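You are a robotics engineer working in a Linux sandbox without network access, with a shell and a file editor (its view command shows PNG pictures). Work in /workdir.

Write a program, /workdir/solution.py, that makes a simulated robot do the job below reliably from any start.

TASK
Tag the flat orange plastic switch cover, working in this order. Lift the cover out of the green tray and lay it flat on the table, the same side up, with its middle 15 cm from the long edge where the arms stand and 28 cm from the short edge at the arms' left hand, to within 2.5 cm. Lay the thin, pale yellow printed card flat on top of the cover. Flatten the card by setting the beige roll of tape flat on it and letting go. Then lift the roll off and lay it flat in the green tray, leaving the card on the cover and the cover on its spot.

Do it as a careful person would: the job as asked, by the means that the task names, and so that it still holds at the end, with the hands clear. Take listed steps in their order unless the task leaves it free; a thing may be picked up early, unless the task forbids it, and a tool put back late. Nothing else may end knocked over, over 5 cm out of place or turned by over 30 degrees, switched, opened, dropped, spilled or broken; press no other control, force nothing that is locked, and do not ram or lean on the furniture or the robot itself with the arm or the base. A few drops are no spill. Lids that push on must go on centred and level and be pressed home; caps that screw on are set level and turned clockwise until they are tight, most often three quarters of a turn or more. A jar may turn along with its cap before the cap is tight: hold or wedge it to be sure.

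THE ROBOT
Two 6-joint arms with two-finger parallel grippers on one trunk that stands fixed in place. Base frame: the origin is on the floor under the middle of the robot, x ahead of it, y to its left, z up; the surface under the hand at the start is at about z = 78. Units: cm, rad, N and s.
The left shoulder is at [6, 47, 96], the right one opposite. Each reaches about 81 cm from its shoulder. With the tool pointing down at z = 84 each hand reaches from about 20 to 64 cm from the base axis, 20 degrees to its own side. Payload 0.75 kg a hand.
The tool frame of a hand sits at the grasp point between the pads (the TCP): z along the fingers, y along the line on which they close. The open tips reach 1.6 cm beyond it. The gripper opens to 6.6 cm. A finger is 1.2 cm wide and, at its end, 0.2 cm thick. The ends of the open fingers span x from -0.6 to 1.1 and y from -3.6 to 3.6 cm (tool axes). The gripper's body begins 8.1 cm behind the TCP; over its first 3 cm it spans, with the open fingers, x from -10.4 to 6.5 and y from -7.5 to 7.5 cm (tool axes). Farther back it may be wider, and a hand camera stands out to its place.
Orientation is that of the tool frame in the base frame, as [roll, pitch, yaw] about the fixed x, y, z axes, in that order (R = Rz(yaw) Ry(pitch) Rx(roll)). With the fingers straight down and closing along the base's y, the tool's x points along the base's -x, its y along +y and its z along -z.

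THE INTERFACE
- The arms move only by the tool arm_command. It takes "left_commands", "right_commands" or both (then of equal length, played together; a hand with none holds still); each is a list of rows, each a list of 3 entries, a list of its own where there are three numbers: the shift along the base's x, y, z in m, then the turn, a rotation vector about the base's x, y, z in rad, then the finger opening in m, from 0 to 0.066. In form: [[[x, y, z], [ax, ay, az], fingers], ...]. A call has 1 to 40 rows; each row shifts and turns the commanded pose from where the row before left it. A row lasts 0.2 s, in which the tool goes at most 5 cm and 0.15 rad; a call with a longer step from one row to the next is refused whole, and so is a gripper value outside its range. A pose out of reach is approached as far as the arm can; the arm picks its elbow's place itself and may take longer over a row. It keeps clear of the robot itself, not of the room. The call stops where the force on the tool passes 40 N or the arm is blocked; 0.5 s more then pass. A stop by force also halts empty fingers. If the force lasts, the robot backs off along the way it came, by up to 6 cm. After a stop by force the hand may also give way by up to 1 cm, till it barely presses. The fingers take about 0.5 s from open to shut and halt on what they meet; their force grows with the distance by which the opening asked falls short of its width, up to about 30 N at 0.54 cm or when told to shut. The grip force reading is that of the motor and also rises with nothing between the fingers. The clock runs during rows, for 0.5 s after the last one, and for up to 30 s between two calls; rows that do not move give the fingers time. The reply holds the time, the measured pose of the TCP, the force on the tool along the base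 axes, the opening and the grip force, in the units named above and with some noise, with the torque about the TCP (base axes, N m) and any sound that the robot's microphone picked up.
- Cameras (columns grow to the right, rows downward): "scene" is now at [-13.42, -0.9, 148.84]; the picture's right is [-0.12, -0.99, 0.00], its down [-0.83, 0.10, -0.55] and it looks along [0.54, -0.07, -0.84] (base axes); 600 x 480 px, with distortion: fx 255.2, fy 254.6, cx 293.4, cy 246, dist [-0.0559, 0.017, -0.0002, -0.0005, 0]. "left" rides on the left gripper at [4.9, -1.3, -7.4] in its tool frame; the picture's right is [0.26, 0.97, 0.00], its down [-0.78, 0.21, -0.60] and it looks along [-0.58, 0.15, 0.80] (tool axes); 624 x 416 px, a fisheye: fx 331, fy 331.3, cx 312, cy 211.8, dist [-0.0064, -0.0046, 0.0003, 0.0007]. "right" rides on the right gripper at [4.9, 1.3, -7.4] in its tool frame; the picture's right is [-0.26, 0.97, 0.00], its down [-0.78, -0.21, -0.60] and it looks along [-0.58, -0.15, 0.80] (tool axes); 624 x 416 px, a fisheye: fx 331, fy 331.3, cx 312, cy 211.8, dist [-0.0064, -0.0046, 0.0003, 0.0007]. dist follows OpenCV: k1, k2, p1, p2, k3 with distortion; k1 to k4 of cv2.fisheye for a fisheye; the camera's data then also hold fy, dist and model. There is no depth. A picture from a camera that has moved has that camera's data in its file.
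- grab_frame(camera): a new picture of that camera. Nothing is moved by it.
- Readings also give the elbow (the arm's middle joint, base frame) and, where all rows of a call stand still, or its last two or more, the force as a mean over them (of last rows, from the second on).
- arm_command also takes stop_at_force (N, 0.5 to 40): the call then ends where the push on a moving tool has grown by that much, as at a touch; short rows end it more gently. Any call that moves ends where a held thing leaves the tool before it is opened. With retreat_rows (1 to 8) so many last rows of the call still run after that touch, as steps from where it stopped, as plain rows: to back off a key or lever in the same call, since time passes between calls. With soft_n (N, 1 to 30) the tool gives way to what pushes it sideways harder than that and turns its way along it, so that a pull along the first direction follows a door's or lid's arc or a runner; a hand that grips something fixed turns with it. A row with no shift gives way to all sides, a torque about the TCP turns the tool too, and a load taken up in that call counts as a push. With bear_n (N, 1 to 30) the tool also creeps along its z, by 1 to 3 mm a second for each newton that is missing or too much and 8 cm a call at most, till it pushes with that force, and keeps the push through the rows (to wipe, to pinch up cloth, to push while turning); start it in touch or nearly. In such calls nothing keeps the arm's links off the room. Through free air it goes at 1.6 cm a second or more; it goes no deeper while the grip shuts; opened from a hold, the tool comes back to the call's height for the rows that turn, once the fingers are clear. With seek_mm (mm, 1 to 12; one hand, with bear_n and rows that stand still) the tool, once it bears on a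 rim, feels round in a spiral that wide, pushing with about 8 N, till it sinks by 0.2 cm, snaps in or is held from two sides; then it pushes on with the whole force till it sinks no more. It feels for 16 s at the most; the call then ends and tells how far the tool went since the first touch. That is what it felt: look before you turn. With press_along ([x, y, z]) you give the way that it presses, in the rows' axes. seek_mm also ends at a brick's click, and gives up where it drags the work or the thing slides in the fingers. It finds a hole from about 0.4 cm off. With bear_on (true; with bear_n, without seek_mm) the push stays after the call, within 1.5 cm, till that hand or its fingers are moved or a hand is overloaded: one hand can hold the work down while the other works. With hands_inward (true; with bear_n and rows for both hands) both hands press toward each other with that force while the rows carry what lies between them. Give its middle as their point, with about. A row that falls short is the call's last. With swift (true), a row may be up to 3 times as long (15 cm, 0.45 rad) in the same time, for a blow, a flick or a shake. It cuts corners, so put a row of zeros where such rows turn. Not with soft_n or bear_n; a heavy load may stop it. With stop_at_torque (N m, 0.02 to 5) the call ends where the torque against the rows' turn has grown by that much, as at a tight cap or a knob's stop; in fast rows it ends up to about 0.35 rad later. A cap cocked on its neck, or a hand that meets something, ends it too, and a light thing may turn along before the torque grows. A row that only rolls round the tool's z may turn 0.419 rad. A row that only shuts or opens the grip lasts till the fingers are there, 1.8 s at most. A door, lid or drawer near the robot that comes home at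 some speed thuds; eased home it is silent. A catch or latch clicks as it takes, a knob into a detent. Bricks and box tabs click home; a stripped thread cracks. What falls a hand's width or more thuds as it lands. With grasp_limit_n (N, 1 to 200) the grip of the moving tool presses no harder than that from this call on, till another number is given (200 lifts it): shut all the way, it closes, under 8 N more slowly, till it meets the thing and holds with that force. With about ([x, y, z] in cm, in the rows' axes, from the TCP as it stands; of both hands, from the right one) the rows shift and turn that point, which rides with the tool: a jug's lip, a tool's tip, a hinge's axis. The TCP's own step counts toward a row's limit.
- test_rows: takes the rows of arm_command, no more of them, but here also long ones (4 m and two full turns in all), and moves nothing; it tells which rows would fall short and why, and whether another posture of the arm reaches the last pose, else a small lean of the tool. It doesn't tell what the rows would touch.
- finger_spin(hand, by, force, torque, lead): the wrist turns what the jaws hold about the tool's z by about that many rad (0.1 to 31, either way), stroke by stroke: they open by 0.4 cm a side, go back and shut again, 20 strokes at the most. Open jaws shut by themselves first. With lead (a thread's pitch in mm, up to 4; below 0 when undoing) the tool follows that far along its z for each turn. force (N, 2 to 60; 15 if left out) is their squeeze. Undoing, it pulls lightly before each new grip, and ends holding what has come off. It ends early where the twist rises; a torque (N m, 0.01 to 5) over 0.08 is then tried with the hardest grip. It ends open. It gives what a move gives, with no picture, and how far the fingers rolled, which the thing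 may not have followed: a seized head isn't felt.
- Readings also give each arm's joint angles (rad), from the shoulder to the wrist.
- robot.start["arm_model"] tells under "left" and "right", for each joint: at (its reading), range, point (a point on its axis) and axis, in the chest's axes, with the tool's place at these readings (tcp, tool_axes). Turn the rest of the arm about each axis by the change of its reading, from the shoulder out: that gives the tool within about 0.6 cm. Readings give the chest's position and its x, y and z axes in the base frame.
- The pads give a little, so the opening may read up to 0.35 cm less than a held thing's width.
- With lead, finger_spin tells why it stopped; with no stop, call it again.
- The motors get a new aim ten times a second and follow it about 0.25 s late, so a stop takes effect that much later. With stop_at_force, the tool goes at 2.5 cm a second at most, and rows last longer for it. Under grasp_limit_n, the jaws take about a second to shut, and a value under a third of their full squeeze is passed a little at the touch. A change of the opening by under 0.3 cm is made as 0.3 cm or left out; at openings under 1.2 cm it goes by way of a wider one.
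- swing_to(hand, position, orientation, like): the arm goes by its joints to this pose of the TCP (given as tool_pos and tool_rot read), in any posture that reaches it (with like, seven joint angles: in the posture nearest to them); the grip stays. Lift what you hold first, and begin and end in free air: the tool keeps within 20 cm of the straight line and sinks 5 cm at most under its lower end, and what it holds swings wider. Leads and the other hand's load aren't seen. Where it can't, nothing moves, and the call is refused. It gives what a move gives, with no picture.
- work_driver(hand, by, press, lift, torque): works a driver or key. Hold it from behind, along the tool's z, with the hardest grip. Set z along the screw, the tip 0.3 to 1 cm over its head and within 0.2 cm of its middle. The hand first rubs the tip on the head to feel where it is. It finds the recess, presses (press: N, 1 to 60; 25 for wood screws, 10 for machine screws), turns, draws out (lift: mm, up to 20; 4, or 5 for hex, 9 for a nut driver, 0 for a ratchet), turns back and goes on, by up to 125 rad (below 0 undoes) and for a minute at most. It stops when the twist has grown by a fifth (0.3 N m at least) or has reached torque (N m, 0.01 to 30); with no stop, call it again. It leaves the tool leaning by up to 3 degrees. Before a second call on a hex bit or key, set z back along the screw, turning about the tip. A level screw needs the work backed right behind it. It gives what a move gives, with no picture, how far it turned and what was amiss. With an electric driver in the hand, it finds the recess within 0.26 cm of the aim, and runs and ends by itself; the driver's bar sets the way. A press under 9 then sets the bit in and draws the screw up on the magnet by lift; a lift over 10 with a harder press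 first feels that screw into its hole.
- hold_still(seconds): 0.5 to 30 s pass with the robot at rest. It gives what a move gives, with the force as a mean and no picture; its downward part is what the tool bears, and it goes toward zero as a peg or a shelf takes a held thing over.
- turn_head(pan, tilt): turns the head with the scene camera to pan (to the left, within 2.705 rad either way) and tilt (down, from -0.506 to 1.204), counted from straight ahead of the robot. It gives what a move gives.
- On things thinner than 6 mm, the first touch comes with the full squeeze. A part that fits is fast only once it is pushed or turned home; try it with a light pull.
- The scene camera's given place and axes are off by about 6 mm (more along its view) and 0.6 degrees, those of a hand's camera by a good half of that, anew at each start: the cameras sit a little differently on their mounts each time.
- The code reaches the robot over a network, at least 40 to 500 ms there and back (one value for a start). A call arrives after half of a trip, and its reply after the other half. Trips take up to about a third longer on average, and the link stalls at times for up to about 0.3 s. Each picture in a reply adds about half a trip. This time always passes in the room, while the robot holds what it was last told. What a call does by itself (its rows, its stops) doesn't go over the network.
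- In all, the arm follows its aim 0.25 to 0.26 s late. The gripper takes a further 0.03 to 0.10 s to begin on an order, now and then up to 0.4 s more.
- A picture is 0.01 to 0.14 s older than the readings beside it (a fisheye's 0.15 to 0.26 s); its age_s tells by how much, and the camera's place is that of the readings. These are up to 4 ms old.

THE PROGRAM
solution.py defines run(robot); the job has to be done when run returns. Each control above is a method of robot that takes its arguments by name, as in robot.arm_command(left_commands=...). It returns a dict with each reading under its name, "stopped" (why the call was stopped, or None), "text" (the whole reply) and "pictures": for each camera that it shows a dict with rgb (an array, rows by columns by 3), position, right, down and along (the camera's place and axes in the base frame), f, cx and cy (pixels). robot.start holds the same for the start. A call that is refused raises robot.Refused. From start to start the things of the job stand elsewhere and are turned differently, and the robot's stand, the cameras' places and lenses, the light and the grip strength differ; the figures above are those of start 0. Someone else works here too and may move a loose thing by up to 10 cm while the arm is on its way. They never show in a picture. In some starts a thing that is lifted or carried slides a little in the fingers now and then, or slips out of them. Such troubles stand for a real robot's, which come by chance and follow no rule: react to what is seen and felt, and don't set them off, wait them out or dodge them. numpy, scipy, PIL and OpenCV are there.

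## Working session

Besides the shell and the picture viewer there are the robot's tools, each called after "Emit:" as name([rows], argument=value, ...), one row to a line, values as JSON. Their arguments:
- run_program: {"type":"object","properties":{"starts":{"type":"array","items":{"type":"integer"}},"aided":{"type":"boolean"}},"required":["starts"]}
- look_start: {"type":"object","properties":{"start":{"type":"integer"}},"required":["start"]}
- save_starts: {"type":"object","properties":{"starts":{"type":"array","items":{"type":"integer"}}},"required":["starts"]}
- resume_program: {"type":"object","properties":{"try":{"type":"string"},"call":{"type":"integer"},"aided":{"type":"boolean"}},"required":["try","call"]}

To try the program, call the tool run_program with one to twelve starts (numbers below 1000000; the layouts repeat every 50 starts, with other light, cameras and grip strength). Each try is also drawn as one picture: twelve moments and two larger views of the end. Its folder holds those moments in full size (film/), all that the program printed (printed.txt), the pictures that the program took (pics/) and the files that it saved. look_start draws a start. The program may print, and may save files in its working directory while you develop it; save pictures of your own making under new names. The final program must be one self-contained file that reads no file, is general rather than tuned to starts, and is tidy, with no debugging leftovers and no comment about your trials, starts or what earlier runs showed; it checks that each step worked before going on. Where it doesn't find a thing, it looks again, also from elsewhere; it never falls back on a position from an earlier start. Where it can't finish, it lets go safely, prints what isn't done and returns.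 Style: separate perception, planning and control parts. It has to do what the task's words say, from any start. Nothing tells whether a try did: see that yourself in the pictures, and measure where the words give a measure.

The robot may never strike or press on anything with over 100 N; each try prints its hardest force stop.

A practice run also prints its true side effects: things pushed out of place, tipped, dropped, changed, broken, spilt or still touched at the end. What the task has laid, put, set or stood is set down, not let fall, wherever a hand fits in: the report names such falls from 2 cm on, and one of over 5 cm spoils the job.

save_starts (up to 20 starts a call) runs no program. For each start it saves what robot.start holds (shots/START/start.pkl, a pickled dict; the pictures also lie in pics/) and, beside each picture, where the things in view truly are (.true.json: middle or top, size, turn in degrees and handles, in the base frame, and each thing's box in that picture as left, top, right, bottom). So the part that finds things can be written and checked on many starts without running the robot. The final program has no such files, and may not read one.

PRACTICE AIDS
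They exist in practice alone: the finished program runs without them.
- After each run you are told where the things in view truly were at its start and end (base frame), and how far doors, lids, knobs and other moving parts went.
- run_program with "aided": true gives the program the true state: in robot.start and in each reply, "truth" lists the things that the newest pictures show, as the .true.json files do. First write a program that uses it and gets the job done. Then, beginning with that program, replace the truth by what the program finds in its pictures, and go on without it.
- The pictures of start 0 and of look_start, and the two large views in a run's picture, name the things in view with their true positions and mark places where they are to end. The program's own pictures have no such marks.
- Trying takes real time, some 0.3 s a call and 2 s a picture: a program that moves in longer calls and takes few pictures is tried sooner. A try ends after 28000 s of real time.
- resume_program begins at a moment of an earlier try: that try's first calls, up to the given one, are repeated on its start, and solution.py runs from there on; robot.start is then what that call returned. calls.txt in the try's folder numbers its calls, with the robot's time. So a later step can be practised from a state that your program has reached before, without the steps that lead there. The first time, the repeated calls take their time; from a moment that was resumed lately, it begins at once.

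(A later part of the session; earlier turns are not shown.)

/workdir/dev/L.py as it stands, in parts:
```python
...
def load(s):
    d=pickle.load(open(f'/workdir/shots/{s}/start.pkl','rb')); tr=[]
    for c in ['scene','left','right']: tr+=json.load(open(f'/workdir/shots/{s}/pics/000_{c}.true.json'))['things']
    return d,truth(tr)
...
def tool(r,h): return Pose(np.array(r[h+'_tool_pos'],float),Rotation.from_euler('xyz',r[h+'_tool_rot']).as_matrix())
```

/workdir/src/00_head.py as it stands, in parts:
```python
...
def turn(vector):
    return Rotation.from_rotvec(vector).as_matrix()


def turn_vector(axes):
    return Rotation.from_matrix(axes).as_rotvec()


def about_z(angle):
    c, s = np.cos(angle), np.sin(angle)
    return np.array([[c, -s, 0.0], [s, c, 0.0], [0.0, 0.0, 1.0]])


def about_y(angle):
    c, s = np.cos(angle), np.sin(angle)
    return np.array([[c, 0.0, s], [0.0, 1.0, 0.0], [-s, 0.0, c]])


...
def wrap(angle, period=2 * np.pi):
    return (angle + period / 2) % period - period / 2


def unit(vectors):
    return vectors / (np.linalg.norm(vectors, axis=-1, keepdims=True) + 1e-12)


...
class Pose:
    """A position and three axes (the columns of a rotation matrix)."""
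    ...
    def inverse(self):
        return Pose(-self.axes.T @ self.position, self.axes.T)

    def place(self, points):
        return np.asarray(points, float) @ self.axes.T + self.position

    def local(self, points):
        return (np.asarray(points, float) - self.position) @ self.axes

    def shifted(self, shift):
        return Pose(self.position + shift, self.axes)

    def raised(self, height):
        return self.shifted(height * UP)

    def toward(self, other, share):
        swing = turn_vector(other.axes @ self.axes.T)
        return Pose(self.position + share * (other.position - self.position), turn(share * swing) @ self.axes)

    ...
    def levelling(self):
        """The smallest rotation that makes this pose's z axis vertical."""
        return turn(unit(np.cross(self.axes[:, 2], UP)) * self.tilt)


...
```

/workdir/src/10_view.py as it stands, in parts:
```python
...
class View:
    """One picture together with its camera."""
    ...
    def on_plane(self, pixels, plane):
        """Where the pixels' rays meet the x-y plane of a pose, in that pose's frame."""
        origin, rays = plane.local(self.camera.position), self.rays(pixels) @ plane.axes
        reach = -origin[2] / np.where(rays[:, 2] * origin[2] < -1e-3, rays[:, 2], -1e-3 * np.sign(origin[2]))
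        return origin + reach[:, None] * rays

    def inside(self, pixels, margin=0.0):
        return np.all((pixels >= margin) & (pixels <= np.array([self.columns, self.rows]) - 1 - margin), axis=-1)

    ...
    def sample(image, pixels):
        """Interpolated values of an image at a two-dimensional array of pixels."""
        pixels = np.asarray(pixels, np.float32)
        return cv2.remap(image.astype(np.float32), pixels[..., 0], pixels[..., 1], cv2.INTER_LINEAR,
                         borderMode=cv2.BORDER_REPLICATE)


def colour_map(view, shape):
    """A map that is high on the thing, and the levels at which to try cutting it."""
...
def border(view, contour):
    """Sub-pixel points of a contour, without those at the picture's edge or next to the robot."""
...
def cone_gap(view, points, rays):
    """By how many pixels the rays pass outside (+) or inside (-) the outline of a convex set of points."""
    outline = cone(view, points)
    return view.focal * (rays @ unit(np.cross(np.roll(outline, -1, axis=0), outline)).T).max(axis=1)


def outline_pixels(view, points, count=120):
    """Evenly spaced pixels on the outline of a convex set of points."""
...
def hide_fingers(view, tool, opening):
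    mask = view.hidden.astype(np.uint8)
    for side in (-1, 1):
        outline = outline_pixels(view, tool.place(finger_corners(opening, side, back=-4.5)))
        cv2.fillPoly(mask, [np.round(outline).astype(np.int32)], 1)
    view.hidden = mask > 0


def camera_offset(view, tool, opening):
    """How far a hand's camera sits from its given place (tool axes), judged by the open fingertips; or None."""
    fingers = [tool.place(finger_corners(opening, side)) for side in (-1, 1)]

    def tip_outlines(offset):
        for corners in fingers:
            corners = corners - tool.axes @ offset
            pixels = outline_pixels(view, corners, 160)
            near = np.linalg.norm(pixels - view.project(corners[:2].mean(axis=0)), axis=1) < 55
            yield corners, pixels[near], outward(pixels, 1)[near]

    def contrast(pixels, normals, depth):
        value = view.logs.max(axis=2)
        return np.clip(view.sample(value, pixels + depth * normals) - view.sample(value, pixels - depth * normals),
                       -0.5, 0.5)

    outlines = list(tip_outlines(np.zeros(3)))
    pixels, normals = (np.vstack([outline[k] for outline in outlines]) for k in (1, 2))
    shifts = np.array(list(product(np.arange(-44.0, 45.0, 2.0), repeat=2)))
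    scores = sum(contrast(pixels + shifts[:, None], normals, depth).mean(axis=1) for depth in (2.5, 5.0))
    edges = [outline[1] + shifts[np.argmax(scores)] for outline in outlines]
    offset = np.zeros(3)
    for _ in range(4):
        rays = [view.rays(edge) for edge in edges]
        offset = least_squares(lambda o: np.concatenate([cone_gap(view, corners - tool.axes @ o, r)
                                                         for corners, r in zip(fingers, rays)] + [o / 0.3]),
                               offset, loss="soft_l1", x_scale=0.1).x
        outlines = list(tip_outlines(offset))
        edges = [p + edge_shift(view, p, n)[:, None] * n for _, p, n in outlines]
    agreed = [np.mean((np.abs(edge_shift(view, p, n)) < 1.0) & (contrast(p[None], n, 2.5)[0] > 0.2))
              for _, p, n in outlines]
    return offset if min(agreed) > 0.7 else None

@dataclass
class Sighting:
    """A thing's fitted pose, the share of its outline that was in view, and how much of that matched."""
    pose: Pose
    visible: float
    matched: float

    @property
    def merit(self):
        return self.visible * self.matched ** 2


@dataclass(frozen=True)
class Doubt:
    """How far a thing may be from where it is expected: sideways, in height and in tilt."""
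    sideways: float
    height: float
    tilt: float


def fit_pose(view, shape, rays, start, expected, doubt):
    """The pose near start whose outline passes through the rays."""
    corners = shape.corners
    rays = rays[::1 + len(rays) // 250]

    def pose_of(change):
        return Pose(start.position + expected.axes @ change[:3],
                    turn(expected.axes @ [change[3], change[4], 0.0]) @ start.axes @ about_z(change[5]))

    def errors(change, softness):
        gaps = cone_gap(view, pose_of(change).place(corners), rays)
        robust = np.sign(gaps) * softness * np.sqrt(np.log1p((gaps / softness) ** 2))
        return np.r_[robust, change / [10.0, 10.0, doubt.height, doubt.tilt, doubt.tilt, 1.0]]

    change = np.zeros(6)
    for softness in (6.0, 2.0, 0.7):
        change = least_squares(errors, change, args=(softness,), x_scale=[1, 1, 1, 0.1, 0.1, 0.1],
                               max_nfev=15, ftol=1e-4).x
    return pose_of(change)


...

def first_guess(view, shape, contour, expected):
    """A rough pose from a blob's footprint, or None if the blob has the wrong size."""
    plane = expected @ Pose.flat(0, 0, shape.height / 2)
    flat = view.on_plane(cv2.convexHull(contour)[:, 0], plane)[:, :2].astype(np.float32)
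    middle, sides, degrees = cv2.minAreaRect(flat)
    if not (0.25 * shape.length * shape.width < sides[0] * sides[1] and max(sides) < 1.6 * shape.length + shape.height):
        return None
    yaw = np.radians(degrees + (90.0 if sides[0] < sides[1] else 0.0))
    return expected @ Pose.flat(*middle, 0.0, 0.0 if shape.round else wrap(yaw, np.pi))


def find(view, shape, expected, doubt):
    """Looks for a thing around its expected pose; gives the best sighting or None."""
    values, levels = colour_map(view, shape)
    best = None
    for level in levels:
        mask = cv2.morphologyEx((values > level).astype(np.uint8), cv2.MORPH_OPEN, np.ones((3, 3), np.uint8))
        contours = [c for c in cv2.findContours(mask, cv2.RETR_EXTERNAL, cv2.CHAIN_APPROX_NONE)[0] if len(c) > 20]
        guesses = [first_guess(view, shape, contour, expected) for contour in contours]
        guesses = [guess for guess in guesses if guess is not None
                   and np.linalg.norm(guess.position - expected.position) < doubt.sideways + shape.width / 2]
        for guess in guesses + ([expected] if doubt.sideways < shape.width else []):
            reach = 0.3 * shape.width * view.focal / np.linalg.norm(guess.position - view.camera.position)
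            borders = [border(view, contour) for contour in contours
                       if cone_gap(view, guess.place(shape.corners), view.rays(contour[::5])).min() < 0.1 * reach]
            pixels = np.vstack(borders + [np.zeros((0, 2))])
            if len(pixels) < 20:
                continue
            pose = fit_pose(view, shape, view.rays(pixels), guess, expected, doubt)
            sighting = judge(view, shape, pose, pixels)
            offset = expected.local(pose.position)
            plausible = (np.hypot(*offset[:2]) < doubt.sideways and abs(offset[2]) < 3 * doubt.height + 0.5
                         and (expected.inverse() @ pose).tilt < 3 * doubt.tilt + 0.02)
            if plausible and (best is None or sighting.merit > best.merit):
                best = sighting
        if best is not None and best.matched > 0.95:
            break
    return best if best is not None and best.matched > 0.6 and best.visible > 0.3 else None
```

View /tmp/m.png

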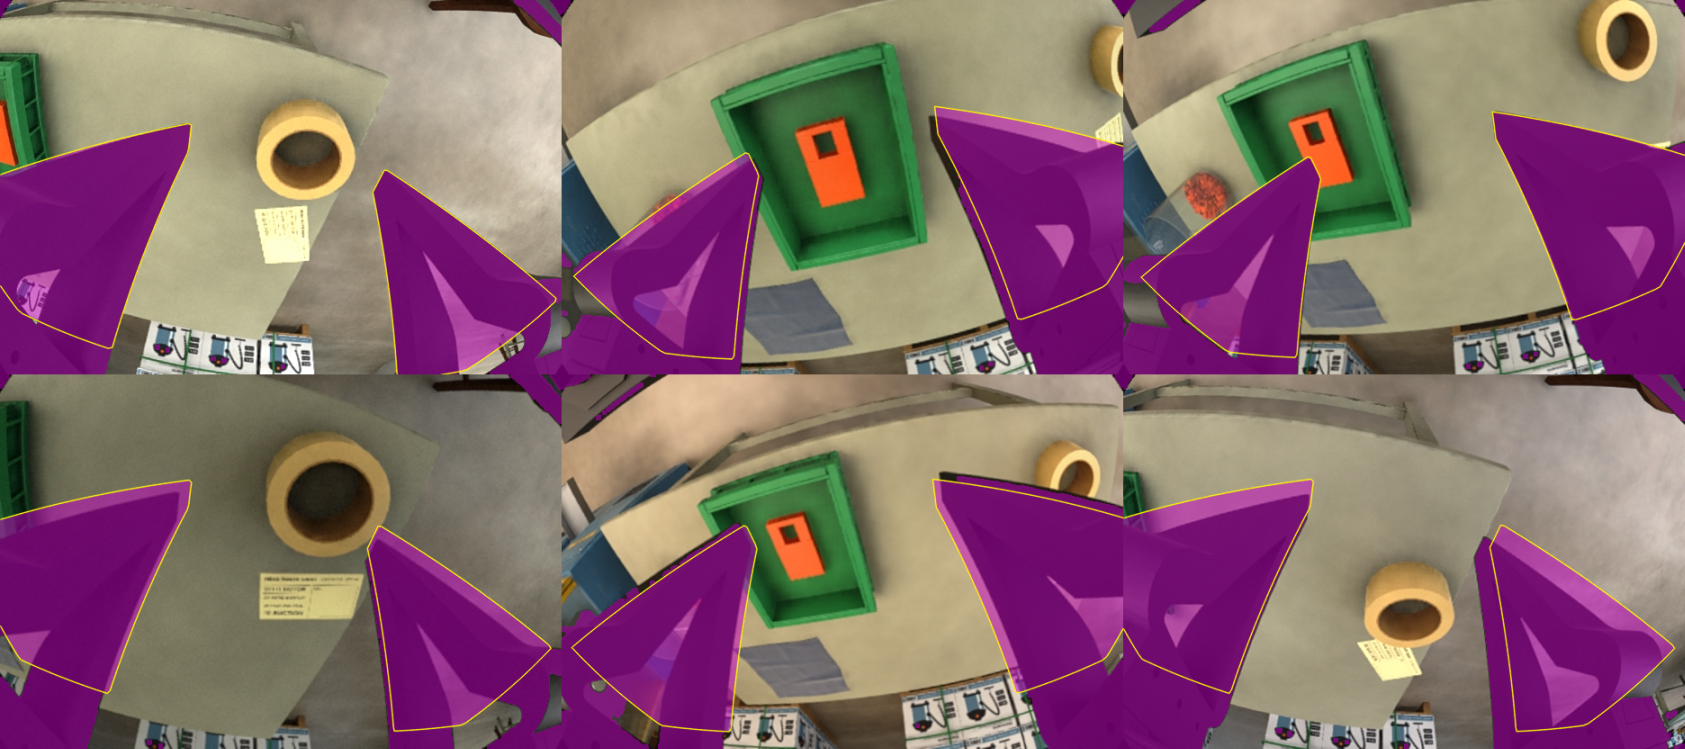

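```bash
cd /workdir/src; python3 - <<'E'
s=open('10_view.py').read()
a=s.index('    outlines = list(tip_outlines(np.zeros(3)))'); b=s.index('    offset = np.zeros(3)\n')
s=s[:a]+'''    shifts = np.array(list(product(np.arange(-44.0, 45.0, 2.0), repeat=2)))
    edges = []
    for _, pixels, normals in tip_outlines(np.zeros(3)):
        scores = sum(contrast(pixels + shifts[:, None], normals, depth).mean(axis=1) for depth in (2.5, 5.0))
        edges.append(pixels + shifts[np.argmax(scores)])
'''+s[b:]
s=s.replace('''    def contrast(pixels, normals, depth):
        value = view.logs.max(axis=2)
''','''    def contrast(pixels, normals, depth):
''').replace('''for side in (-1, 1)]

    def tip_outlines''','''for side in (-1, 1)]
    value = view.logs.max(axis=2)

    def tip_outlines''')
a=s.index('def first_guess'); b=s.index('def find(')
s=s[:a]+'''def first_guesses(view, shape, contour, expected):
    """Rough poses from a blob's footprint; none if the blob has the wrong size."""
    plane = expected @ Pose.flat(0, 0, shape.height / 2)
    flat = view.on_plane(cv2.convexHull(contour)[:, 0], plane)[:, :2].astype(np.float32)
    middle, sides, degrees = cv2.minAreaRect(flat)
    if not (0.25 * shape.length * shape.width < sides[0] * sides[1] and max(sides) < 1.6 * shape.length + shape.height):
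        return []
    yaws = [wrap(np.radians(degrees + 90 * k), np.pi) for k in (0, 1) if sides[k] > 0.75 * sides[1 - k]]
    return [expected @ Pose.flat(*middle, 0.0, yaw) for yaw in ([0.0] if shape.round else yaws)]


'''+s[b:]
s=s.replace('''        guesses = [first_guess(view, shape, contour, expected) for contour in contours]
        guesses = [guess for guess in guesses if guess is not None
                   and np.linalg''','''        guesses = [guess for contour in contours for guess in first_guesses(view, shape, contour, expected)
                   if np.linalg''')
open('10_view.py','w').write(s)
E
cd ../dev; python3 t8.py | tr '\n' ';'; cat >> L.py <<'E'
def handview(r,h,pic,off=None):
    T=tool(r,h); w=r[h+'_gripper_width']
    if off is None: off=camera_offset(View(pic),T,w)
    if off is None: off=np.zeros(3); print('nocal')
    v=View(pic,T.axes@off); hide_fingers(v,T,w); return v,T,off
def levelled(T,p):
    Lv=p.levelling(); return Pose(T.position+Lv@(p.position-T.position),Lv@p.axes),np.degrees(turn_vector(Lv))[:2]
E
cat > t6.py <<'E'
exec(open('L.py').read())
for s in range(30):
    d,tr=load(s); out=[]
    for c,shs in (('left',(ROLL,CARD)),('right',(COVER,))):
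        v,T,o=handview(d,c,d['pictures'][c])
        for sh in shs:
            r=find(v,sh,tr[sh],Doubt(12,1.0,0.08))
            if r is None: out.append(f'{c[0]}:{sh.name} NONE'); continue
            p,tl=levelled(T,r.pose)
            out.append(f"{c[0]}:{sh.name} {np.round(p.position-tr[sh].position,1)} {0 if sh.round else np.degrees(wrap(p.yaw-tr[sh].yaw,np.pi)):.0f} {np.round(tl,1)} {r.visible:.1f}/{r.matched:.2f}")
    print(s,' '.join(out))
log=pickle.load(open('../runs/004_start0/log.pkl','rb')); d,tr=load(0)
off={c:handview(d,c,d['pictures'][c])[2] for c in('left','right')}
for t,r in log[1:]:
    if 'right_tool_pos' in r: last=r
    for c,shs in (('left',(ROLL,CARD)),('right',(COVER,))):
      if c in r['pictures']:
        v,T,o=handview(last,c,r['pictures'][c],off[c])
        for sh in shs:
          f=find(v,sh,tr[sh],Doubt(12,1.0,0.08))
          if f:
            p,tl=levelled(T,f.pose)
            print(c,sh.name,T.position,np.delete(last[c+'_joint angles'],2),'|',p.position-tr[sh].position,round(np.degrees(wrap(p.yaw-tr[sh].yaw,np.pi)),1),tl,round(f.visible,2),round(f.matched,2))
E
python3 t6.py
```

```text
0.07899689674377441 [0.03 0.01 0.02] [0.32 0.2  0.38] [ 0.28 -0.29  0.65];0.21954362171550282;[-0.08, 0.963, -0.0, -0.0, -1.352, 1.497, 0.344, 2.22] 0.2033444839562423;[0.02 0.01 0.02] [0.33 0.2  0.38];0 l:roll [0.1 0.3 0. ] 0 [-0.1 -2.2] 1.0/1.00 l:card [-0.6 -0.   0.6] -1 [-0.  -1.9] 1.0/1.00 r:cover [ 0.1  0.  -0.8] 1 [2.  5.1] 1.0/1.00
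1 l:roll [-0.1  0.1  0. ] 0 [ 2.2 -0.9] 0.8/1.00 l:card [-0.7 -0.4 -0.1] -1 [1.6 0.3] 1.0/1.00 r:cover [-1.1 -2.2 -0.6] -1 [-3.8  3.2] 0.8/1.00
2 l:roll [-0.5 -0.9 -0.4] 0 [1.3 2.5] 1.0/1.00 l:card [ 3.2 -1.   2.3] -0 [ 2.2 -5.6] 1.0/1.00 r:cover [-0.9 -3.5 -2.4] 2 [-0.6  5.3] 0.8/1.00
3 l:roll [-0.7  0.  -0.2] 0 [-2.2  3.6] 0.9/1.00 l:card [-1.9  1.4  0.4] 6 [-2.7  3.5] 1.0/0.99 r:cover [-1.1  0.7 -0.4] -1 [0.6 4.4] 1.0/0.97
4 l:roll [-0.6 -0.2 -0.4] 0 [-1.8  3. ] 1.0/1.00 l:card [-1.1  0.9  0.7] 3 [-1.5  1.6] 1.0/1.00 r:cover [-0.7 -0.7 -2.3] 1 [-0.6  6.7] 1.0/1.00
5 l:roll [-0.4  0.4 -0.1] 0 [ 0.7 -0.2] 0.9/1.00 l:card [-1.   1.2  0.6] 3 [ 1.1 -1.3] 1.0/1.00 r:cover [-1.5 -1.7 -0.5] -2 [-7.7  1. ] 1.0/1.00
6 l:roll [-0.5  0.1 -0.1] 0 [ 0.7 -1.1] 1.0/1.00 l:card [-0.1 -0.5  0.1] -2 [ 0.4 -2. ] 0.9/0.91 r:cover [-1.5 -3.4 -1. ] 3 [-5.5  4.3] 1.0/1.00
7 l:roll [-0.3 -0.5 -0. ] 0 [ 1.8 -4.4] 1.0/1.00 l:card [-0.8 -1.4  0.6] -5 [ 2.8 -4.3] 1.0/1.00 r:cover [-1.9 -2.4 -1.6] 0 [-2.8  1.7] 1.0/1.00
8 l:roll [ 0.7 -1.1  0.3] 0 [0.1 2.5] 1.0/0.94 l:card [-1.2 -1.8 -1. ] -1 [-0.4  5.5] 1.0/1.00 r:cover [-1.5 -2.8 -1.9] 1 [-3.8  2.1] 1.0/1.00
9 l:roll [-0.7  1.3 -0.5] 0 [ 0.  -3.9] 1.0/1.00 l:card [-0.5  1.9  0.8] 2 [ 0.3 -5.9] 1.0/1.00 r:cover [-1.  -1.2 -1.8] 2 [-0.2  5.1] 1.0/1.00
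10 l:roll [ 0.5 -0.4  0. ] 0 [-1.9  1.9] 0.8/1.00 l:card [-0.2 -1.3  0.6] -2 [-1.5  2.2] 1.0/0.99 r:cover [-2.1 -4.2 -1.6] 0 [-4.4  3.6] 1.0/1.00
11 l:roll [-0.4 -0.1 -0.2] 0 [0.6 0.6] 1.0/1.00 l:card [-0.9 -0.2 -0.3] 0 [0.5 1. ] 1.0/0.98 r:cover [-1.4 -3.2 -2.5] 1 [-0.4  4.6] 0.8/1.00
12 l:roll [ 0.1 -0.8 -0.3] 0 [-1.2  3.8] 1.0/1.00 l:card [ 0.2 -2.1  0.3] -3 [-1.4  3.3] 1.0/1.00 r:cover [-2.  -2.8 -3. ] -0 [-4.2  3.3] 1.0/1.00
13 l:roll [-0.1 -0.3  0.1] 0 [ 1.3 -2.9] 1.0/1.00 l:card [-0.3 -1.2  0.6] -3 [ 1.4 -2.9] 1.0/1.00 r:cover [-2.4 -2.5 -2.3] -0 [-6.   3.6] 1.0/1.00
14 l:roll [-0.4 -0.4 -0.5] 0 [-1.4  2.7] 1.0/1.00 l:card [-0.4 -0.7 -0.1] -1 [-1.3  1.9] 1.0/0.98 r:cover [-1.  -2.  -1.9] 0 [-3.4  1.2] 0.9/1.00
15 l:roll [-0.5  0.1  0. ] 0 [2.2 1.6] 0.8/1.00 l:card [-0.6  0.2  0.3] 1 [1.7 0.9] 1.0/1.00 r:cover [-1.1 -1.9 -1.8] 3 [-2.4  3.7] 1.0/1.00
16 l:roll [-0.3  0.   0.1] 0 [ 0.9 -0.5] 1.0/1.00 l:card [-1.3  0.4  1. ] 0 [ 1.5 -0.6] 1.0/1.00 r:cover [-1.5 -3.5 -2.5] -1 [-3.2  2.4] 1.0/1.00
17 l:roll [0.1 0.2 0. ] 0 [-1.   1.5] 1.0/1.00 l:card [-1.1  0.3 -0.4] 1 [-1.4  3.1] 1.0/1.00 r:cover [-0.8 -2.8 -2.4] 1 [-1.8  1.5] 0.9/1.00
18 l:roll [-0.3  0.1  0.2] 0 [ 2.3 -1.3] 1.0/1.00 l:card [ 1.6 -0.4  8.5] -5 [  0.1 -12.1] 1.0/0.76 r:cover [-2.  -2.9 -2.9] 1 [-5.   4.7] 1.0/1.00
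19 l:roll [ 0.5  1.  -0.3] 0 [-2.5  0.9] 1.0/1.00 l:card [-1.1  2.1 -0.7] 3 [-3.1  2.5] 1.0/1.00 r:cover [ 2.1 -0.3 -0.9] -2 [ 3.9 -0.7] 0.4/1.00
20 l:roll [-0.3 -0.7 -0.3] 0 [-0.  -0.9] 1.0/1.00 l:card [ 0.1 -2.   1.1] -5 [ 1.4 -2.5] 1.0/0.98 r:cover [-2.1 -3.3 -1.5] -0 [-2.2  4.4] 0.7/1.00
21 l:roll [ 0.9 -1.4 -0.2] 0 [-2.6  3.7] 1.0/1.00 l:card [ 0.2 -2.6 -0.5] -3 [-2.4  4.9] 1.0/1.00 r:cover [-0.3 -1.3 -1.9] 5 [-1.6  5.1] 0.9/1.00
22 l:roll [ 0.5 -0.4 -0.2] 0 [-3.1  1.7] 1.0/1.00 l:card [ 0.6 -2.1 -0.1] -5 [-2.4  2.1] 1.0/0.97 r:cover [-0.4 -0.  -0.2] -2 [-3.1  0.5] 1.0/1.00
23 l:roll [ 0.2 -0.   0.2] 0 [ 1.  -2.7] 1.0/1.00 l:card [-0.2 -1.2  0.1] -2 [ 1.  -2.1] 1.0/0.97 r:cover [ 0.  -0.6 -1.2] 0 [-0.4  1.1] 1.0/1.00
24 l:roll [ 0.1  0.6 -0.1] 0 [ 1.2 -2.1] 0.9/1.00 l:card [-0.3  0.9  0.4] 1 [ 0.9 -1.9] 1.0/1.00 r:cover [ 0.9  0.9 -0. ] 4 [2.  1.3] 1.0/1.00
25 l:roll [-0.9 -1.1 -0.3] 0 [2.6 2.5] 1.0/1.00 l:card [-1.3 -1.2  0.3] -3 [4.4 1.6] 1.0/1.00 r:cover [-0.3  0.4 -1.9] 4 [-1.6  7. ] 1.0/1.00
26 l:roll [ 0.3  1.1 -0.2] 0 [-2.5  2. ] 1.0/1.00 l:card [-0.6  1.9 -0.1] 3 [-2.2  2.4] 1.0/0.90 r:cover [-0.8 -3.1 -2.1] 2 [-1.9  1.7] 0.9/1.00
27 l:roll [-0.6 -0.5 -0.3] 0 [-0.1  3.3] 1.0/0.99 l:card [-1.  -0.2 -0.1] 2 [-0.5  3.1] 1.0/1.00 r:cover [-2.6 -4.3 -1.5] 0 [-6.3  1.6] 0.8/1.00
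28 l:roll [-0.2  0.3 -0.4] 0 [-1.  -0.4] 1.0/1.00 l:card [-0.9  0.7  0.7] 0 [-0.2 -0.9] 1.0/1.00 r:cover [-1.2 -2.8 -2.8] -0 [1.2 8.6] 0.9/1.00
29 l:roll [-0.2 -0.1 -0.2] 0 [-3.3  1.9] 1.0/1.00 l:card [ 0.4 -1.4  0.6] -5 [-2.4  0.2] 1.0/1.00 r:cover [-2.6 -2.9 -1.8] 3 [-6.4  2.7] 1.0/1.00
left roll [35.79 12.23 93.28] [ 0.85  0.42  1.41  0.02  1.36 -0.73] | [-0.12  0.63 -0.05] 4.0 [ 0.43 -1.51] 0.88 1.0
left card [35.79 12.23 93.28] [ 0.85  0.42  1.41  0.02  1.36 -0.73] | [-0.44  0.54  0.28] 0.1 [-0.52 -1.72] 0.71 1.0
left roll [35.87 12.24 93.03] [0.86 0.41 1.44 0.   1.32 0.86] | [0.02 0.4  0.08] -1.3 [ 0.24 -2.21] 1.0 1.0
left card [35.87 12.24 93.03] [0.86 0.41 1.44 0.   1.32 0.86] | [-0.56  0.24  0.62] -0.2 [-0.31 -2.23] 1.0 0.88
left roll [35.84 12.3  93.08] [0.86 0.41 1.44 0.   1.32 0.86] | [-0.27  0.53 -0.28] 2.0 [ 0.66 -0.68] 0.39 1.0
left roll [35.76 12.26 93.76] [ 0.85  0.41  1.42  0.02  1.35 -0.72] | [-0.13  0.61 -0.07] 3.1 [ 0.38 -1.46] 1.0 1.0
left card [35.76 12.26 93.76] [ 0.85  0.41  1.42  0.02  1.35 -0.72] | [-0.32  0.63  0.32] -0.1 [-0.03 -1.95] 0.75 1.0
left roll [35.67 12.28 93.49] [ 0.87  0.41  1.42 -0.02  1.34  2.44] | [ 0.04  0.36 -0.07] -5.0 [-0.18 -1.35] 0.71 1.0
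left card [35.67 12.28 93.49] [ 0.87  0.41  1.42 -0.02  1.34  2.44] | [-0.11  0.42  0.01] -0.0 [-0.18 -1.3 ] 0.65 1.0
right cover [ 44.7  -31.93  98.75] [0.37 0.23 1.51 0.   1.44 0.36] | [ 0.33  0.13 -0.36] 1.0 [2.15 4.06] 1.0 1.0
right cover [ 52.43 -35.24  91.92] [0.25 0.48 1.36 0.   1.3  0.24] | [-0.01  0.26 -0.23] 1.2 [3.27 3.95] 1.0 1.0
right cover [ 52.95 -35.18  87.24] [0.25 0.54 1.42 0.   1.17 0.24] | [ 0.02  0.21 -0.21] 1.7 [2.96 3.72] 0.93 1.0
right cover [ 52.91 -35.16  83.4 ] [0.25 0.59 1.47 0.   1.07 0.25] | [-0.03  0.21 -0.22] 2.0 [2.86 3.89] 0.9 1.0
right cover [ 52.74 -35.2   88.69] [ 0.31  0.29  1.88 -0.3   0.51  0.54] | [-0.21  1.06  0.47] 3.1 [1.89 3.36] 0.55 1.0
right cover [ 52.66 -34.78  91.92] [ 0.27  0.49  1.34 -0.02  1.32  1.83] | [ 0.28  0.44 -0.32] 1.3 [4.   3.44] 0.97 1.0
right cover [ 52.67 -35.    92.11] [ 0.24  0.5   1.32  0.02  1.34 -1.33] | [-0.09  0.94 -0.39] 1.0 [6.57 4.54] 1.0 1.0
right cover [ 52.78 -35.1   90.81] [ 0.29  0.34  1.66 -0.12  0.88 -2.44] | [0.23 0.53 0.13] 2.4 [2.66 3.3 ] 0.92 1.0
right cover [ 35.39 -39.9  104.77] [ 0.24 -0.18  1.81  0.    1.51  0.22] | [0.56 0.08 0.24] 0.7 [3.15 2.66] 1.0 1.0
left roll [44.73 17.26 90.48] [ 0.65  0.52  1.34  0.02  1.29 -0.06] | [ 0.01  0.37 -0.01] 25.2 [ 0.69 -2.06] 0.85 0.89
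left card [44.73 17.26 90.48] [ 0.65  0.52  1.34  0.02  1.29 -0.06] | [-0.33  0.53  0.33] -0.2 [ 0.69 -1.94] 0.82 1.0
left card [44.81 17.26 90.51] [ 0.65  0.55  1.3   0.02  1.33 -1.63] | [-0.08  0.63  0.25] -0.1 [ 0.21 -1.78] 0.57 1.0
left roll [44.64 17.33 89.27] [ 0.66  0.55  1.34 -0.01  1.28  1.53] | [-0.02  0.29 -0.02] -5.3 [ 0.67 -1.18] 0.53 1.0
left card [44.64 17.33 89.27] [ 0.66  0.55  1.34 -0.01  1.28  1.53] | [-4.32  1.45  0.51] -88.7 [-1.99  0.37] 0.53 0.62
left card [59.5  15.48 90.13] [ 0.54  0.73  1.04 -0.02  0.94  1.59] | [0.08 0.41 0.07] -0.1 [ 0.59 -1.33] 1.0 1.0
left card [59.67 15.28 90.27] [ 0.54  0.75  1.   -0.04  0.98  3.  ] | [0.32 0.52 0.09] -0.0 [ 0.39 -1.75] 0.98 1.0
left card [59.5  15.16 89.22] [ 0.53  0.75  1.03  0.02  0.94 -0.  ] | [-0.04  0.54  0.  ] -0.2 [ 0.87 -1.6 ] 0.71 1.0
left card [57.58 25.13 88.4 ] [0.1  0.72 1.41 1.16 1.11 2.81] | [-0.97 -7.28  0.2 ] 82.1 [-5.88 -7.75] 0.81 0.96
left card [57.54 25.06 88.79] [ 0.1   0.69  1.46  1.23  1.09 -0.38] | [0.36 0.44 0.7 ] -0.2 [2.53 0.28] 0.91 1.0
left card [57.76 25.04 82.21] [ 0.05  1.06  1.4   1.76  1.42 -0.89] | [0.79 0.97 0.8 ] 0.5 [2.44 0.93] 0.99 0.97
```

```bash
cd /workdir/src; python3 - <<'E'
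s=open('10_view.py').read()
a=s.index('@dataclass\nclass Sighting'); b=s.index('def first_guesses')
s=s[:a]+'''@dataclass
class Sighting:
    """A thing's fitted pose, the share of its outline in view, how much of that matched, and how odd the pose is."""
    pose: Pose
    visible: float
    matched: float
    oddness: float

    @property
    def merit(self):
        return self.visible * self.matched ** 3 - 0.02 * self.oddness ** 2


@dataclass
class Expectation:
    """Where a thing should show, and by how much it may be off: sideways, in height, and in tilt about a pivot."""
    pose: Pose
    sideways: float
    height: float = 0.01
    tilt: float = 0.001
    pivot: np.ndarray = None


def fit_pose(view, shape, rays, start, expected):
    """The pose near start whose outline passes through the rays, and its oddness in standard deviations."""
    corners = shape.corners
    rays = rays[::1 + len(rays) // 250]
    pivot = start.position if expected.pivot is None else expected.pivot
    spread = np.array([10.0, 10.0, expected.height, expected.tilt, expected.tilt, 1.0])

    def pose_of(change):
        lean = turn(start.axes @ [change[3], change[4], 0.0])
        return Pose(pivot + lean @ (start.position + start.axes @ change[:3] - pivot),
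                    lean @ start.axes @ about_z(change[5]))

    def errors(change, softness):
        gaps = cone_gap(view, pose_of(change).place(corners), rays)
        return np.r_[np.sign(gaps) * softness * np.sqrt(np.log1p((gaps / softness) ** 2)), change / spread]

    change = np.zeros(6)
    for softness in (6.0, 2.0, 0.7):
        change = least_squares(errors, change, args=(softness,), x_scale=[1, 1, 1, 0.1, 0.1, 0.1],
                               max_nfev=15, ftol=1e-4).x
    return pose_of(change), float(np.linalg.norm((change / spread)[2:5]))


def agreement(view, shape, pose, pixels):
    """The share of a pose's outline that is in view, and the share of that which lies on the border pixels."""
    predicted = outline_pixels(view, pose.place(shape.corners))
    hidden = cv2.dilate(view.hidden.astype(np.uint8), np.ones((9, 9), np.uint8))
    visible = view.inside(predicted, 5.0) & (view.sample(hidden, [predicted])[0] < 0.5)
    nearest = np.linalg.norm(predicted[:, None] - pixels[None], axis=2).min(axis=1)
    matched = nearest[visible] < (2.0 if view.fisheye else 1.3)
    return float(visible.mean()), float(matched.mean()) if visible.any() else 0.0


'''+s[b:]
a=s.index('def find(')
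s=s[:a]+'''def find(view, shape, expected):
    """Looks for a thing around its expected pose; gives the best sighting or None."""
    values, levels = colour_map(view, shape)
    best = None
    for level in levels:
        mask = cv2.morphologyEx((values > level).astype(np.uint8), cv2.MORPH_OPEN, np.ones((3, 3), np.uint8))
        contours = [c for c in cv2.findContours(mask, cv2.RETR_EXTERNAL, cv2.CHAIN_APPROX_NONE)[0] if len(c) > 20]
        guesses = [guess for contour in contours for guess in first_guesses(view, shape, contour, expected.pose)
                   if np.linalg.norm(guess.position - expected.pose.position) < expected.sideways + shape.width / 2]
        for guess in guesses + ([expected.pose] if view.fisheye else []):
            borders = [border(view, contour) for contour in contours
                       if cone_gap(view, guess.place(shape.corners), view.rays(contour[::5])).min() < 2.0]
            pixels = np.vstack(borders + [np.zeros((0, 2))])
            if len(pixels) < 20:
                continue
            pose, oddness = fit_pose(view, shape, view.rays(pixels), guess, expected)
            sighting = Sighting(pose, *agreement(view, shape, pose, pixels), oddness)
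            near = np.hypot(*expected.pose.local(pose.position)[:2]) < expected.sideways
            if near and oddness < 4.0 and (best is None or sighting.merit > best.merit):
                best = sighting
        if best is not None and best.matched > 0.95:
            break
    return best if best is not None and best.matched > 0.7 and best.visible > 0.3 else None


'''
open('10_view.py','w').write(s)
E
cat > 20_kin.py <<'E'
# ======================================================================================================
# Planning
# ======================================================================================================

class Kinematics:
    """An arm with a base turn, shoulder, elbow and a three-joint wrist, built from the robot's own model."""

    def __init__(self, start, side):
        model = start["arm_model"][side]
        points = np.array(model["point"], float)
        self.shoulder = points[1] + start["chest position"]
        self.signs = np.array([1.0, 0, 0, 1, 0, 1]) * (np.sign(model["axis"][0][2]) - 1) + 1
        self.upper = np.linalg.norm(points[3] - points[1])
        self.fore = np.linalg.norm(points[5] - points[3])
        self.hand = np.linalg.norm(model["tcp"] - points[5])
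        self.crank = np.arccos((points[3] - points[1])[2] / self.upper) - model["at"][1]
        self.limits = np.delete(np.array(model["range"], float), 2, axis=0)

    def chain(self, joints):
        """Elbow, wrist and tool pose."""
        q = joints * self.signs
        elbow = self.shoulder + self.upper * (about_z(q[0]) @ about_y(q[1] + self.crank))[:, 2]
        forearm = about_z(q[0]) @ about_y(q[1] + q[2])
        wrist = elbow + self.fore * forearm[:, 2]
        axes = forearm @ about_z(q[3]) @ about_y(q[4]) @ about_z(q[5])
        return elbow, wrist, Pose(wrist + self.hand * axes[:, 2], axes)

    def forward(self, joints):
        return self.chain(joints)[2]

    def postures(self, pose):
        """The joint angles, elbow up, that give a tool pose; limits aren't checked."""
        reach = pose.position - self.hand * pose.axes[:, 2] - self.shoulder
        distance = np.linalg.norm(reach)
        cosine = (distance ** 2 - self.upper ** 2 - self.fore ** 2) / (2 * self.upper * self.fore)
        if abs(cosine) > 1.0:
            return []
        bend, base = np.arccos(cosine), np.arctan2(reach[1], reach[0])
        lean = np.arccos(reach[2] / distance) - np.arctan2(self.fore * np.sin(bend), self.upper + self.fore * cosine)
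        m = (about_z(base) @ about_y(lean + bend)).T @ pose.axes
        return [self.signs * [base, lean - self.crank, bend + self.crank, np.arctan2(f * m[1, 2], f * m[0, 2]),
                              f * np.arccos(np.clip(m[2, 2], -1, 1)), np.arctan2(f * m[2, 1], -f * m[2, 0])]
                for f in (1, -1)]

    def nearest(self, pose, joints):
        options = self.postures(pose)
        return min(options, key=lambda q: np.abs(q - joints).sum()) if options else None


def tool_axes(azimuth, tilt, roll=0.0):
    """A tool that points down, leans by tilt with its tips toward azimuth, and is rolled about its own axis.

    With no roll the fingers close level and the hand's camera is on the lower side.
    """
    return about_z(azimuth) @ about_y(np.pi - tilt) @ about_z(roll)


E
cat > ../dev/xarm.py <<'E'
import pickle
np.set_printoptions(precision=2,suppress=True,linewidth=200)
D=np.radians
NAMES={'blank switch cover':COVER,'head route card':CARD,'tape roll':ROLL,'moulder good tray':TRAY}
class X:
    def __init__(s,robot,h):
        s.r=robot; s.h=h; s.k=Kinematics(robot.start if 'arm_model' in robot.start else START,h); s.last=robot.start; s.w=robot.start[h+'_gripper_width']
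        s.off=camera_offset(View(robot.start['pictures'][h]),s.read(),s.w); s.lean=np.eye(3); s.dz=0; s.cmd=s.read()
    def read(s): return Pose(np.array(s.last[s.h+'_tool_pos'],float),Rotation.from_euler('xyz',s.last[s.h+'_tool_rot']).as_matrix())
    def true(s):
        p=s.read(); return Pose(p.position+s.dz*UP,s.lean@p.axes)
    def q(s): return np.delete(s.last[s.h+'_joint angles'],2)
    def toread(s,p): return Pose(p.position-s.dz*UP,s.lean.T@p.axes)
    def play(s,P,still=2,tag='',goal=None,**kw):
        W=float(np.clip(s.w/100,0,0.066))
        rows=[[list((b.position-a.position)/100),list(turn_vector(b.axes@a.axes.T)),W] for a,b in zip(P,P[1:])]+[[[0,0,0],[0,0,0],W]]*still
        for i in range(0,len(rows),40):
            r=s.r.arm_command(**{s.h+'_commands':rows[i:i+40]},**kw); s.last=r
            if r['stopped']: break
        t=s.true(); h=s.h
        print(f"{tag} t={r['time']:.1f} at{t.position} "+(f"err{t.position-goal.position} {np.degrees(turn_vector(t.axes@goal.axes.T))}" if goal else '')+f" F{np.array(r.get(h+'_mean force',r[h+'_force']))} w={r[h+'_gripper_width']} ff={r[h+'_finger_force']} stop={r['stopped']} {[ (k,v) for k,v in r.items() if k not in s.r.start and 'mean' not in k and 'allow' not in k]}")
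        return r
    def line(s,goal,w=None,step=2.0,**kw):
        if w is not None: s.w=w
        a,b=s.read(),s.toread(goal); n=int(max(1,np.ceil(np.linalg.norm(b.position-a.position)/step),np.ceil(np.linalg.norm(turn_vector(b.axes@a.axes.T))/0.12)))
        return s.play([a.toward(b,t) for t in np.linspace(0,1,n+1)],goal=goal,**kw)
    def swing(s,goal,w=None,like=None,**kw):
        if w is not None: s.w=w
        q0=s.q(); q1=s.k.nearest(s.toread(goal),q0 if like is None else like); n=2
        while True:
            P=[s.k.forward(q0+(q1-q0)*t) for t in np.linspace(0,1,n+1)]
            if all(np.linalg.norm(b.position-a.position)<4 and np.linalg.norm(turn_vector(b.axes@a.axes.T))<0.14 for a,b in zip(P,P[1:])): break
            n+=1
        return s.play(P,goal=goal,**kw)
    def grip(s,w,n=4,**kw):
        s.w=w; return s.play([s.read()],still=n,**kw)
    def look(s,shape,pose,tag='',adopt=True,tilt=0.08,height=0.6):
        r=s.r.grab_frame(camera=s.h); T=s.read(); v=View(r['pictures'][s.h],T.axes@s.off); hide_fingers(v,T,s.last[s.h+'_gripper_width'])
        app=T@s.true().inverse()@pose
        f=find(v,shape,Expectation(app,12,height,tilt,T.position))
        tr=[(t['centre'],t['yaw'],t['tilt'],t['foot_top_z']) for t in r.get('truth',[]) if NAMES.get(t['name']) is shape and 'centre' in t]
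        if f is None: print('  look',tag,shape.name,'NONE',tr); return None
        if adopt:
            s.lean=f.pose.levelling(); s.dz=pose.position[2]-(T.position+s.lean@(f.pose.position-T.position))[2]
        p=s.true()@T.inverse()@f.pose
        print('  look',tag,shape.name,p.position,round(np.degrees(p.yaw),1),'tilt',round(np.degrees(p.tilt),1),'lean',np.degrees(turn_vector(s.lean))[:2],'dz',round(s.dz,2),round(f.visible,2),round(f.matched,2),'truth',tr)
        return p
def truth(r,shape):
    t=[t for t in r['truth'] if NAMES.get(t['name']) is shape and 'centre' in t][0]
    return Pose.flat(t['centre'][0],t['centre'][1],t['centre'][2]-shape.height/2,D(t['yaw']))
def at_tip(p,axes,tip=(0.45,0,TIP)): return Pose(np.array(p,float)-axes@tip,axes)
E
cat > ../dev/e3.py <<'E'
def run(robot):
    L=X(robot,'left'); card=truth(robot.start,CARD)
    A=tool_axes(D(-30),D(25),D(-90))
    L.swing(at_tip(card.position+[-2,0,10],A),tag='hover')
    card=L.look(CARD,card)
    c=card.position+[-1,-1,0]
    L.line(at_tip(c+[0,0,2],A),w=0,tag='pre')
    L.line(at_tip(c+[0,0,0.7],A),tag='pre2')
    L.line(at_tip(c+[0,0,-1.0],A),step=0.3,tag='touch',stop_at_force=4)
    L.look(CARD,card,adopt=False)
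    L.line(L.true().shifted([0,2.5,0]),step=0.4,tag='drag',bear_n=3,press_along=[0,0,-1])
    L.look(CARD,card,adopt=False)
    g=L.true(); L.line(Pose(g.position,about_z(D(-21))@g.axes),step=0.4,tag='twist',bear_n=3,press_along=[0,0,-1],about=list(g.axes@[0.45,0,TIP]))
    L.line(L.true().raised(10),tag='up'); L.grip(6.6)
    card=L.look(CARD,card)
    P=card.place(CARD.corners); k=P[np.argmax(P[:,1])]
    g=k+unit(card.position-k)*2.0; print('pinch',g)
    H=tool_axes(D(-80),D(90),D(-90))
    L.swing(at_tip(g+[-1,6,8],tool_axes(D(-80),D(60),D(-90))),w=4,tag='side')
    L.line(at_tip(g+[-1,6,3],H),tag='side2')
    card=L.look(CARD,card)
    P=card.place(CARD.corners); k=P[np.argmax(P[:,1])]
    g=k+unit(card.position-k)*2.0; print('pinch',g)
    L.line(at_tip(g+[-0.6,3.5,0.8],H),tag='side3')
    L.look(CARD,card,adopt=False)
    L.line(at_tip(g+[0,0,0.7],H),tag='in')
    L.line(at_tip(g+[0,0,0.2],H),tag='down')
    L.look(CARD,card,adopt=False); robot.grab_frame(camera='scene')
    L.grip(0,tag='shut'); L.look(CARD,card,adopt=False)
    L.line(L.true().raised(8),tag='lift'); L.look(CARD,card.raised(8),adopt=False,tilt=0.2,height=2); print(robot.grab_frame(camera='scene')['truth'])
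    T=tool_axes(D(-60),D(52),D(-90))
    L.line(at_tip([62,8,92],T),tag='tilt'); robot.grab_frame(camera='left'); print(robot.grab_frame(camera='scene')['truth'])
    for z in (86,84,82,81):
        L.line(at_tip([62,8,z],T),tag='press',step=0.5); L.look(CARD,card,adopt=False)
    robot.grab_frame(camera='scene')
    L.grip(2.5,tag='open'); L.look(CARD,card,adopt=False)
    L.line(L.true().shifted([-2,3,0.5]),tag='back'); L.look(CARD,card,adopt=False); robot.grab_frame(camera='scene')
E
cd ..; cat src/*.py dev/xarm.py dev/e3.py > solution.py
```

```text
(no output)
```

Emit:
run_program(starts=[0], aided=true)

```text
start 0: the program ran to its end; ended at 60 s after 43 calls; force stops 0; side effects: none; picture: runs/005_start0/film.png
truly, at the start (base frame, cm): blank switch cover middle [52.9, -35.0, 79.7], turned 0.0 degrees; moulder table top [55.0, -30.0, 78.0], turned 0.0 degrees; head route card middle [63.1, 14.9, 78.0], turned 21.0 degrees; tape roll middle [45.8, 12.5, 80.4], turned 174.0 degrees; moulder good tray top [52.9, -35.0, 78.8], turned 0.0 degrees; moulder good tray middle [52.9, -35.0, 81.0], turned 0.0 degrees; measuring jug middle [55.9, -60.0, 85.2], turned 90.0 degrees
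truly, at the end (base frame, cm): blank switch cover middle [52.9, -35.0, 79.7], turned 0.0 degrees; moulder table top [55.0, -30.0, 78.0], turned 0.0 degrees; head route card middle [63.0, 16.9, 78.0], turned 17.0 degrees; tape roll middle [45.8, 12.5, 80.4], turned 174.0 degrees; moulder good tray top [52.9, -35.0, 78.8], turned 0.0 degrees; moulder good tray middle [52.9, -35.0, 81.0], turned 0.0 degrees; measuring jug middle [55.9, -60.0, 85.2], turned 90.0 degrees
-52.0, 86.0]]}]
tilt t=38.6 at[61.61  9.52 92.74] err[-0.15  0.2  -0.25] [ 2.35  0.74 -1.77] F[ 0.07  0.87 -6.16] w=0.0 ff=23.4 stop=None []
[{'name': 'blank switch cover', 'centre': [52.9, -35.0, 79.7], 'size': [11.0, 6.0, 1.8], 'yaw': 0.0, 'tilt': 0, 'foot_top_z': [78.8, 80.6]}, {'name': 'moulder table', 'top': [55.0, -30.0, 78.0], 'size': [34.0, 90.0], 'yaw': 0.0}, {'name': 'head route card', 'centre': [63.1, 16.8, 78.0], 'size': [12.7, 7.6, 0.0], 'yaw': 18.0, 'tilt': 0, 'foot_top_z': [78.0, 78.0]}, {'name': 'tape roll', 'centre': [45.8, 12.5, 80.4], 'size': [11.0, 11.0, 4.8], 'yaw': 174.0, 'tilt': 0, 'foot_top_z': [78.0, 82.8]}, {'name': 'moulder good tray', 'top': [52.9, -35.0, 78.8], 'size': [22.0, 16.0], 'yaw': 0.0}, {'name': 'moulder good tray', 'centre': [52.9, -35.0, 81.0], 'size': [26.0, 20.0, 6.0], 'yaw': 0.0, 'tilt': 0, 'foot_top_z': [78.0, 84.0]}, {'name': 'measuring jug', 'centre': [55.9, -60.0, 85.2], 'size': [17.3, 12.0, 14.5], 'yaw': 90.0, 'tilt': 0, 'foot_top_z': [78.0, 92.5], 'handles': [[55.9, -52.0, 86.0]]}]
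press t=43.1 at[62.03  9.28 90.26] err[ 0.27 -0.04  3.27] [-1.17 -2.92  0.27] F[2.27 0.04 5.14] w=0.0 ff=23.0 stop=None []
  look  card [63.04 17.47 78.11] 17.4 tilt 2.0 lean [3.18 0.88] dz -0.59 0.39 1.0 truth [([63.1, 16.8, 78.0], 18.0, 0, [78.0, 78.0])]
press t=47.3 at[61.55  9.28 84.49] err[-0.21 -0.04 -0.5 ] [ 0.26  0.33 -0.08] F[-16.33   6.87   5.41] w=0.0 ff=23.5 stop=None []
  look  card [63.55 17.33 77.37] 17.1 tilt 2.9 lean [3.18 0.88] dz -0.59 0.41 1.0 truth [([63.1, 16.8, 78.0], 18.0, 0, [78.0, 78.0])]
press t=49.9 at[61.68  9.18 83.05] err[-0.08 -0.14  0.06] [-0.12  0.19 -0.25] F[-13.4    6.58   6.13] w=0.0 ff=23.6 stop=None []
  look  card [63.29 17.21 78.08] 17.5 tilt 1.9 lean [3.18 0.88] dz -0.59 0.33 1.0 truth [([63.1, 16.8, 78.0], 18.0, 0, [78.0, 78.0])]
press t=52.5 at[61.73  9.28 81.83] err[-0.03 -0.04 -0.16] [-0.05  0.29 -0.25] F[-15.59   7.11   7.12] w=0.0 ff=23.7 stop=None []
  look  card NONE [([63.1, 16.8, 78.0], 18.0, 0, [78.0, 78.0])]
open t=56.0 at[61.76  9.34 81.75]  F[-6.18  2.72  0.46] w=2.51 ff=0.0 stop=None []
  look  card [63.77 17.31 77.34] 17.6 tilt 4.2 lean [3.18 0.88] dz -0.59 0.35 0.95 truth [([63.1, 16.8, 78.0], 18.0, 0, [78.0, 78.0])]
back t=58.2 at[59.47 12.52 79.98] err[-0.29  0.18 -2.27] [0.81 1.23 0.48] F[ 16.5   -8.69 -10.69] w=2.51 ff=0.1 stop=None []
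  look  card [63.21 17.14 78.04] 17.6 tilt 1.9 lean [3.18 0.88] dz -0.59 0.37 0.82 truth [([63.0, 16.9, 78.0], 17.0, 0, [78.0, 78.0])]
```

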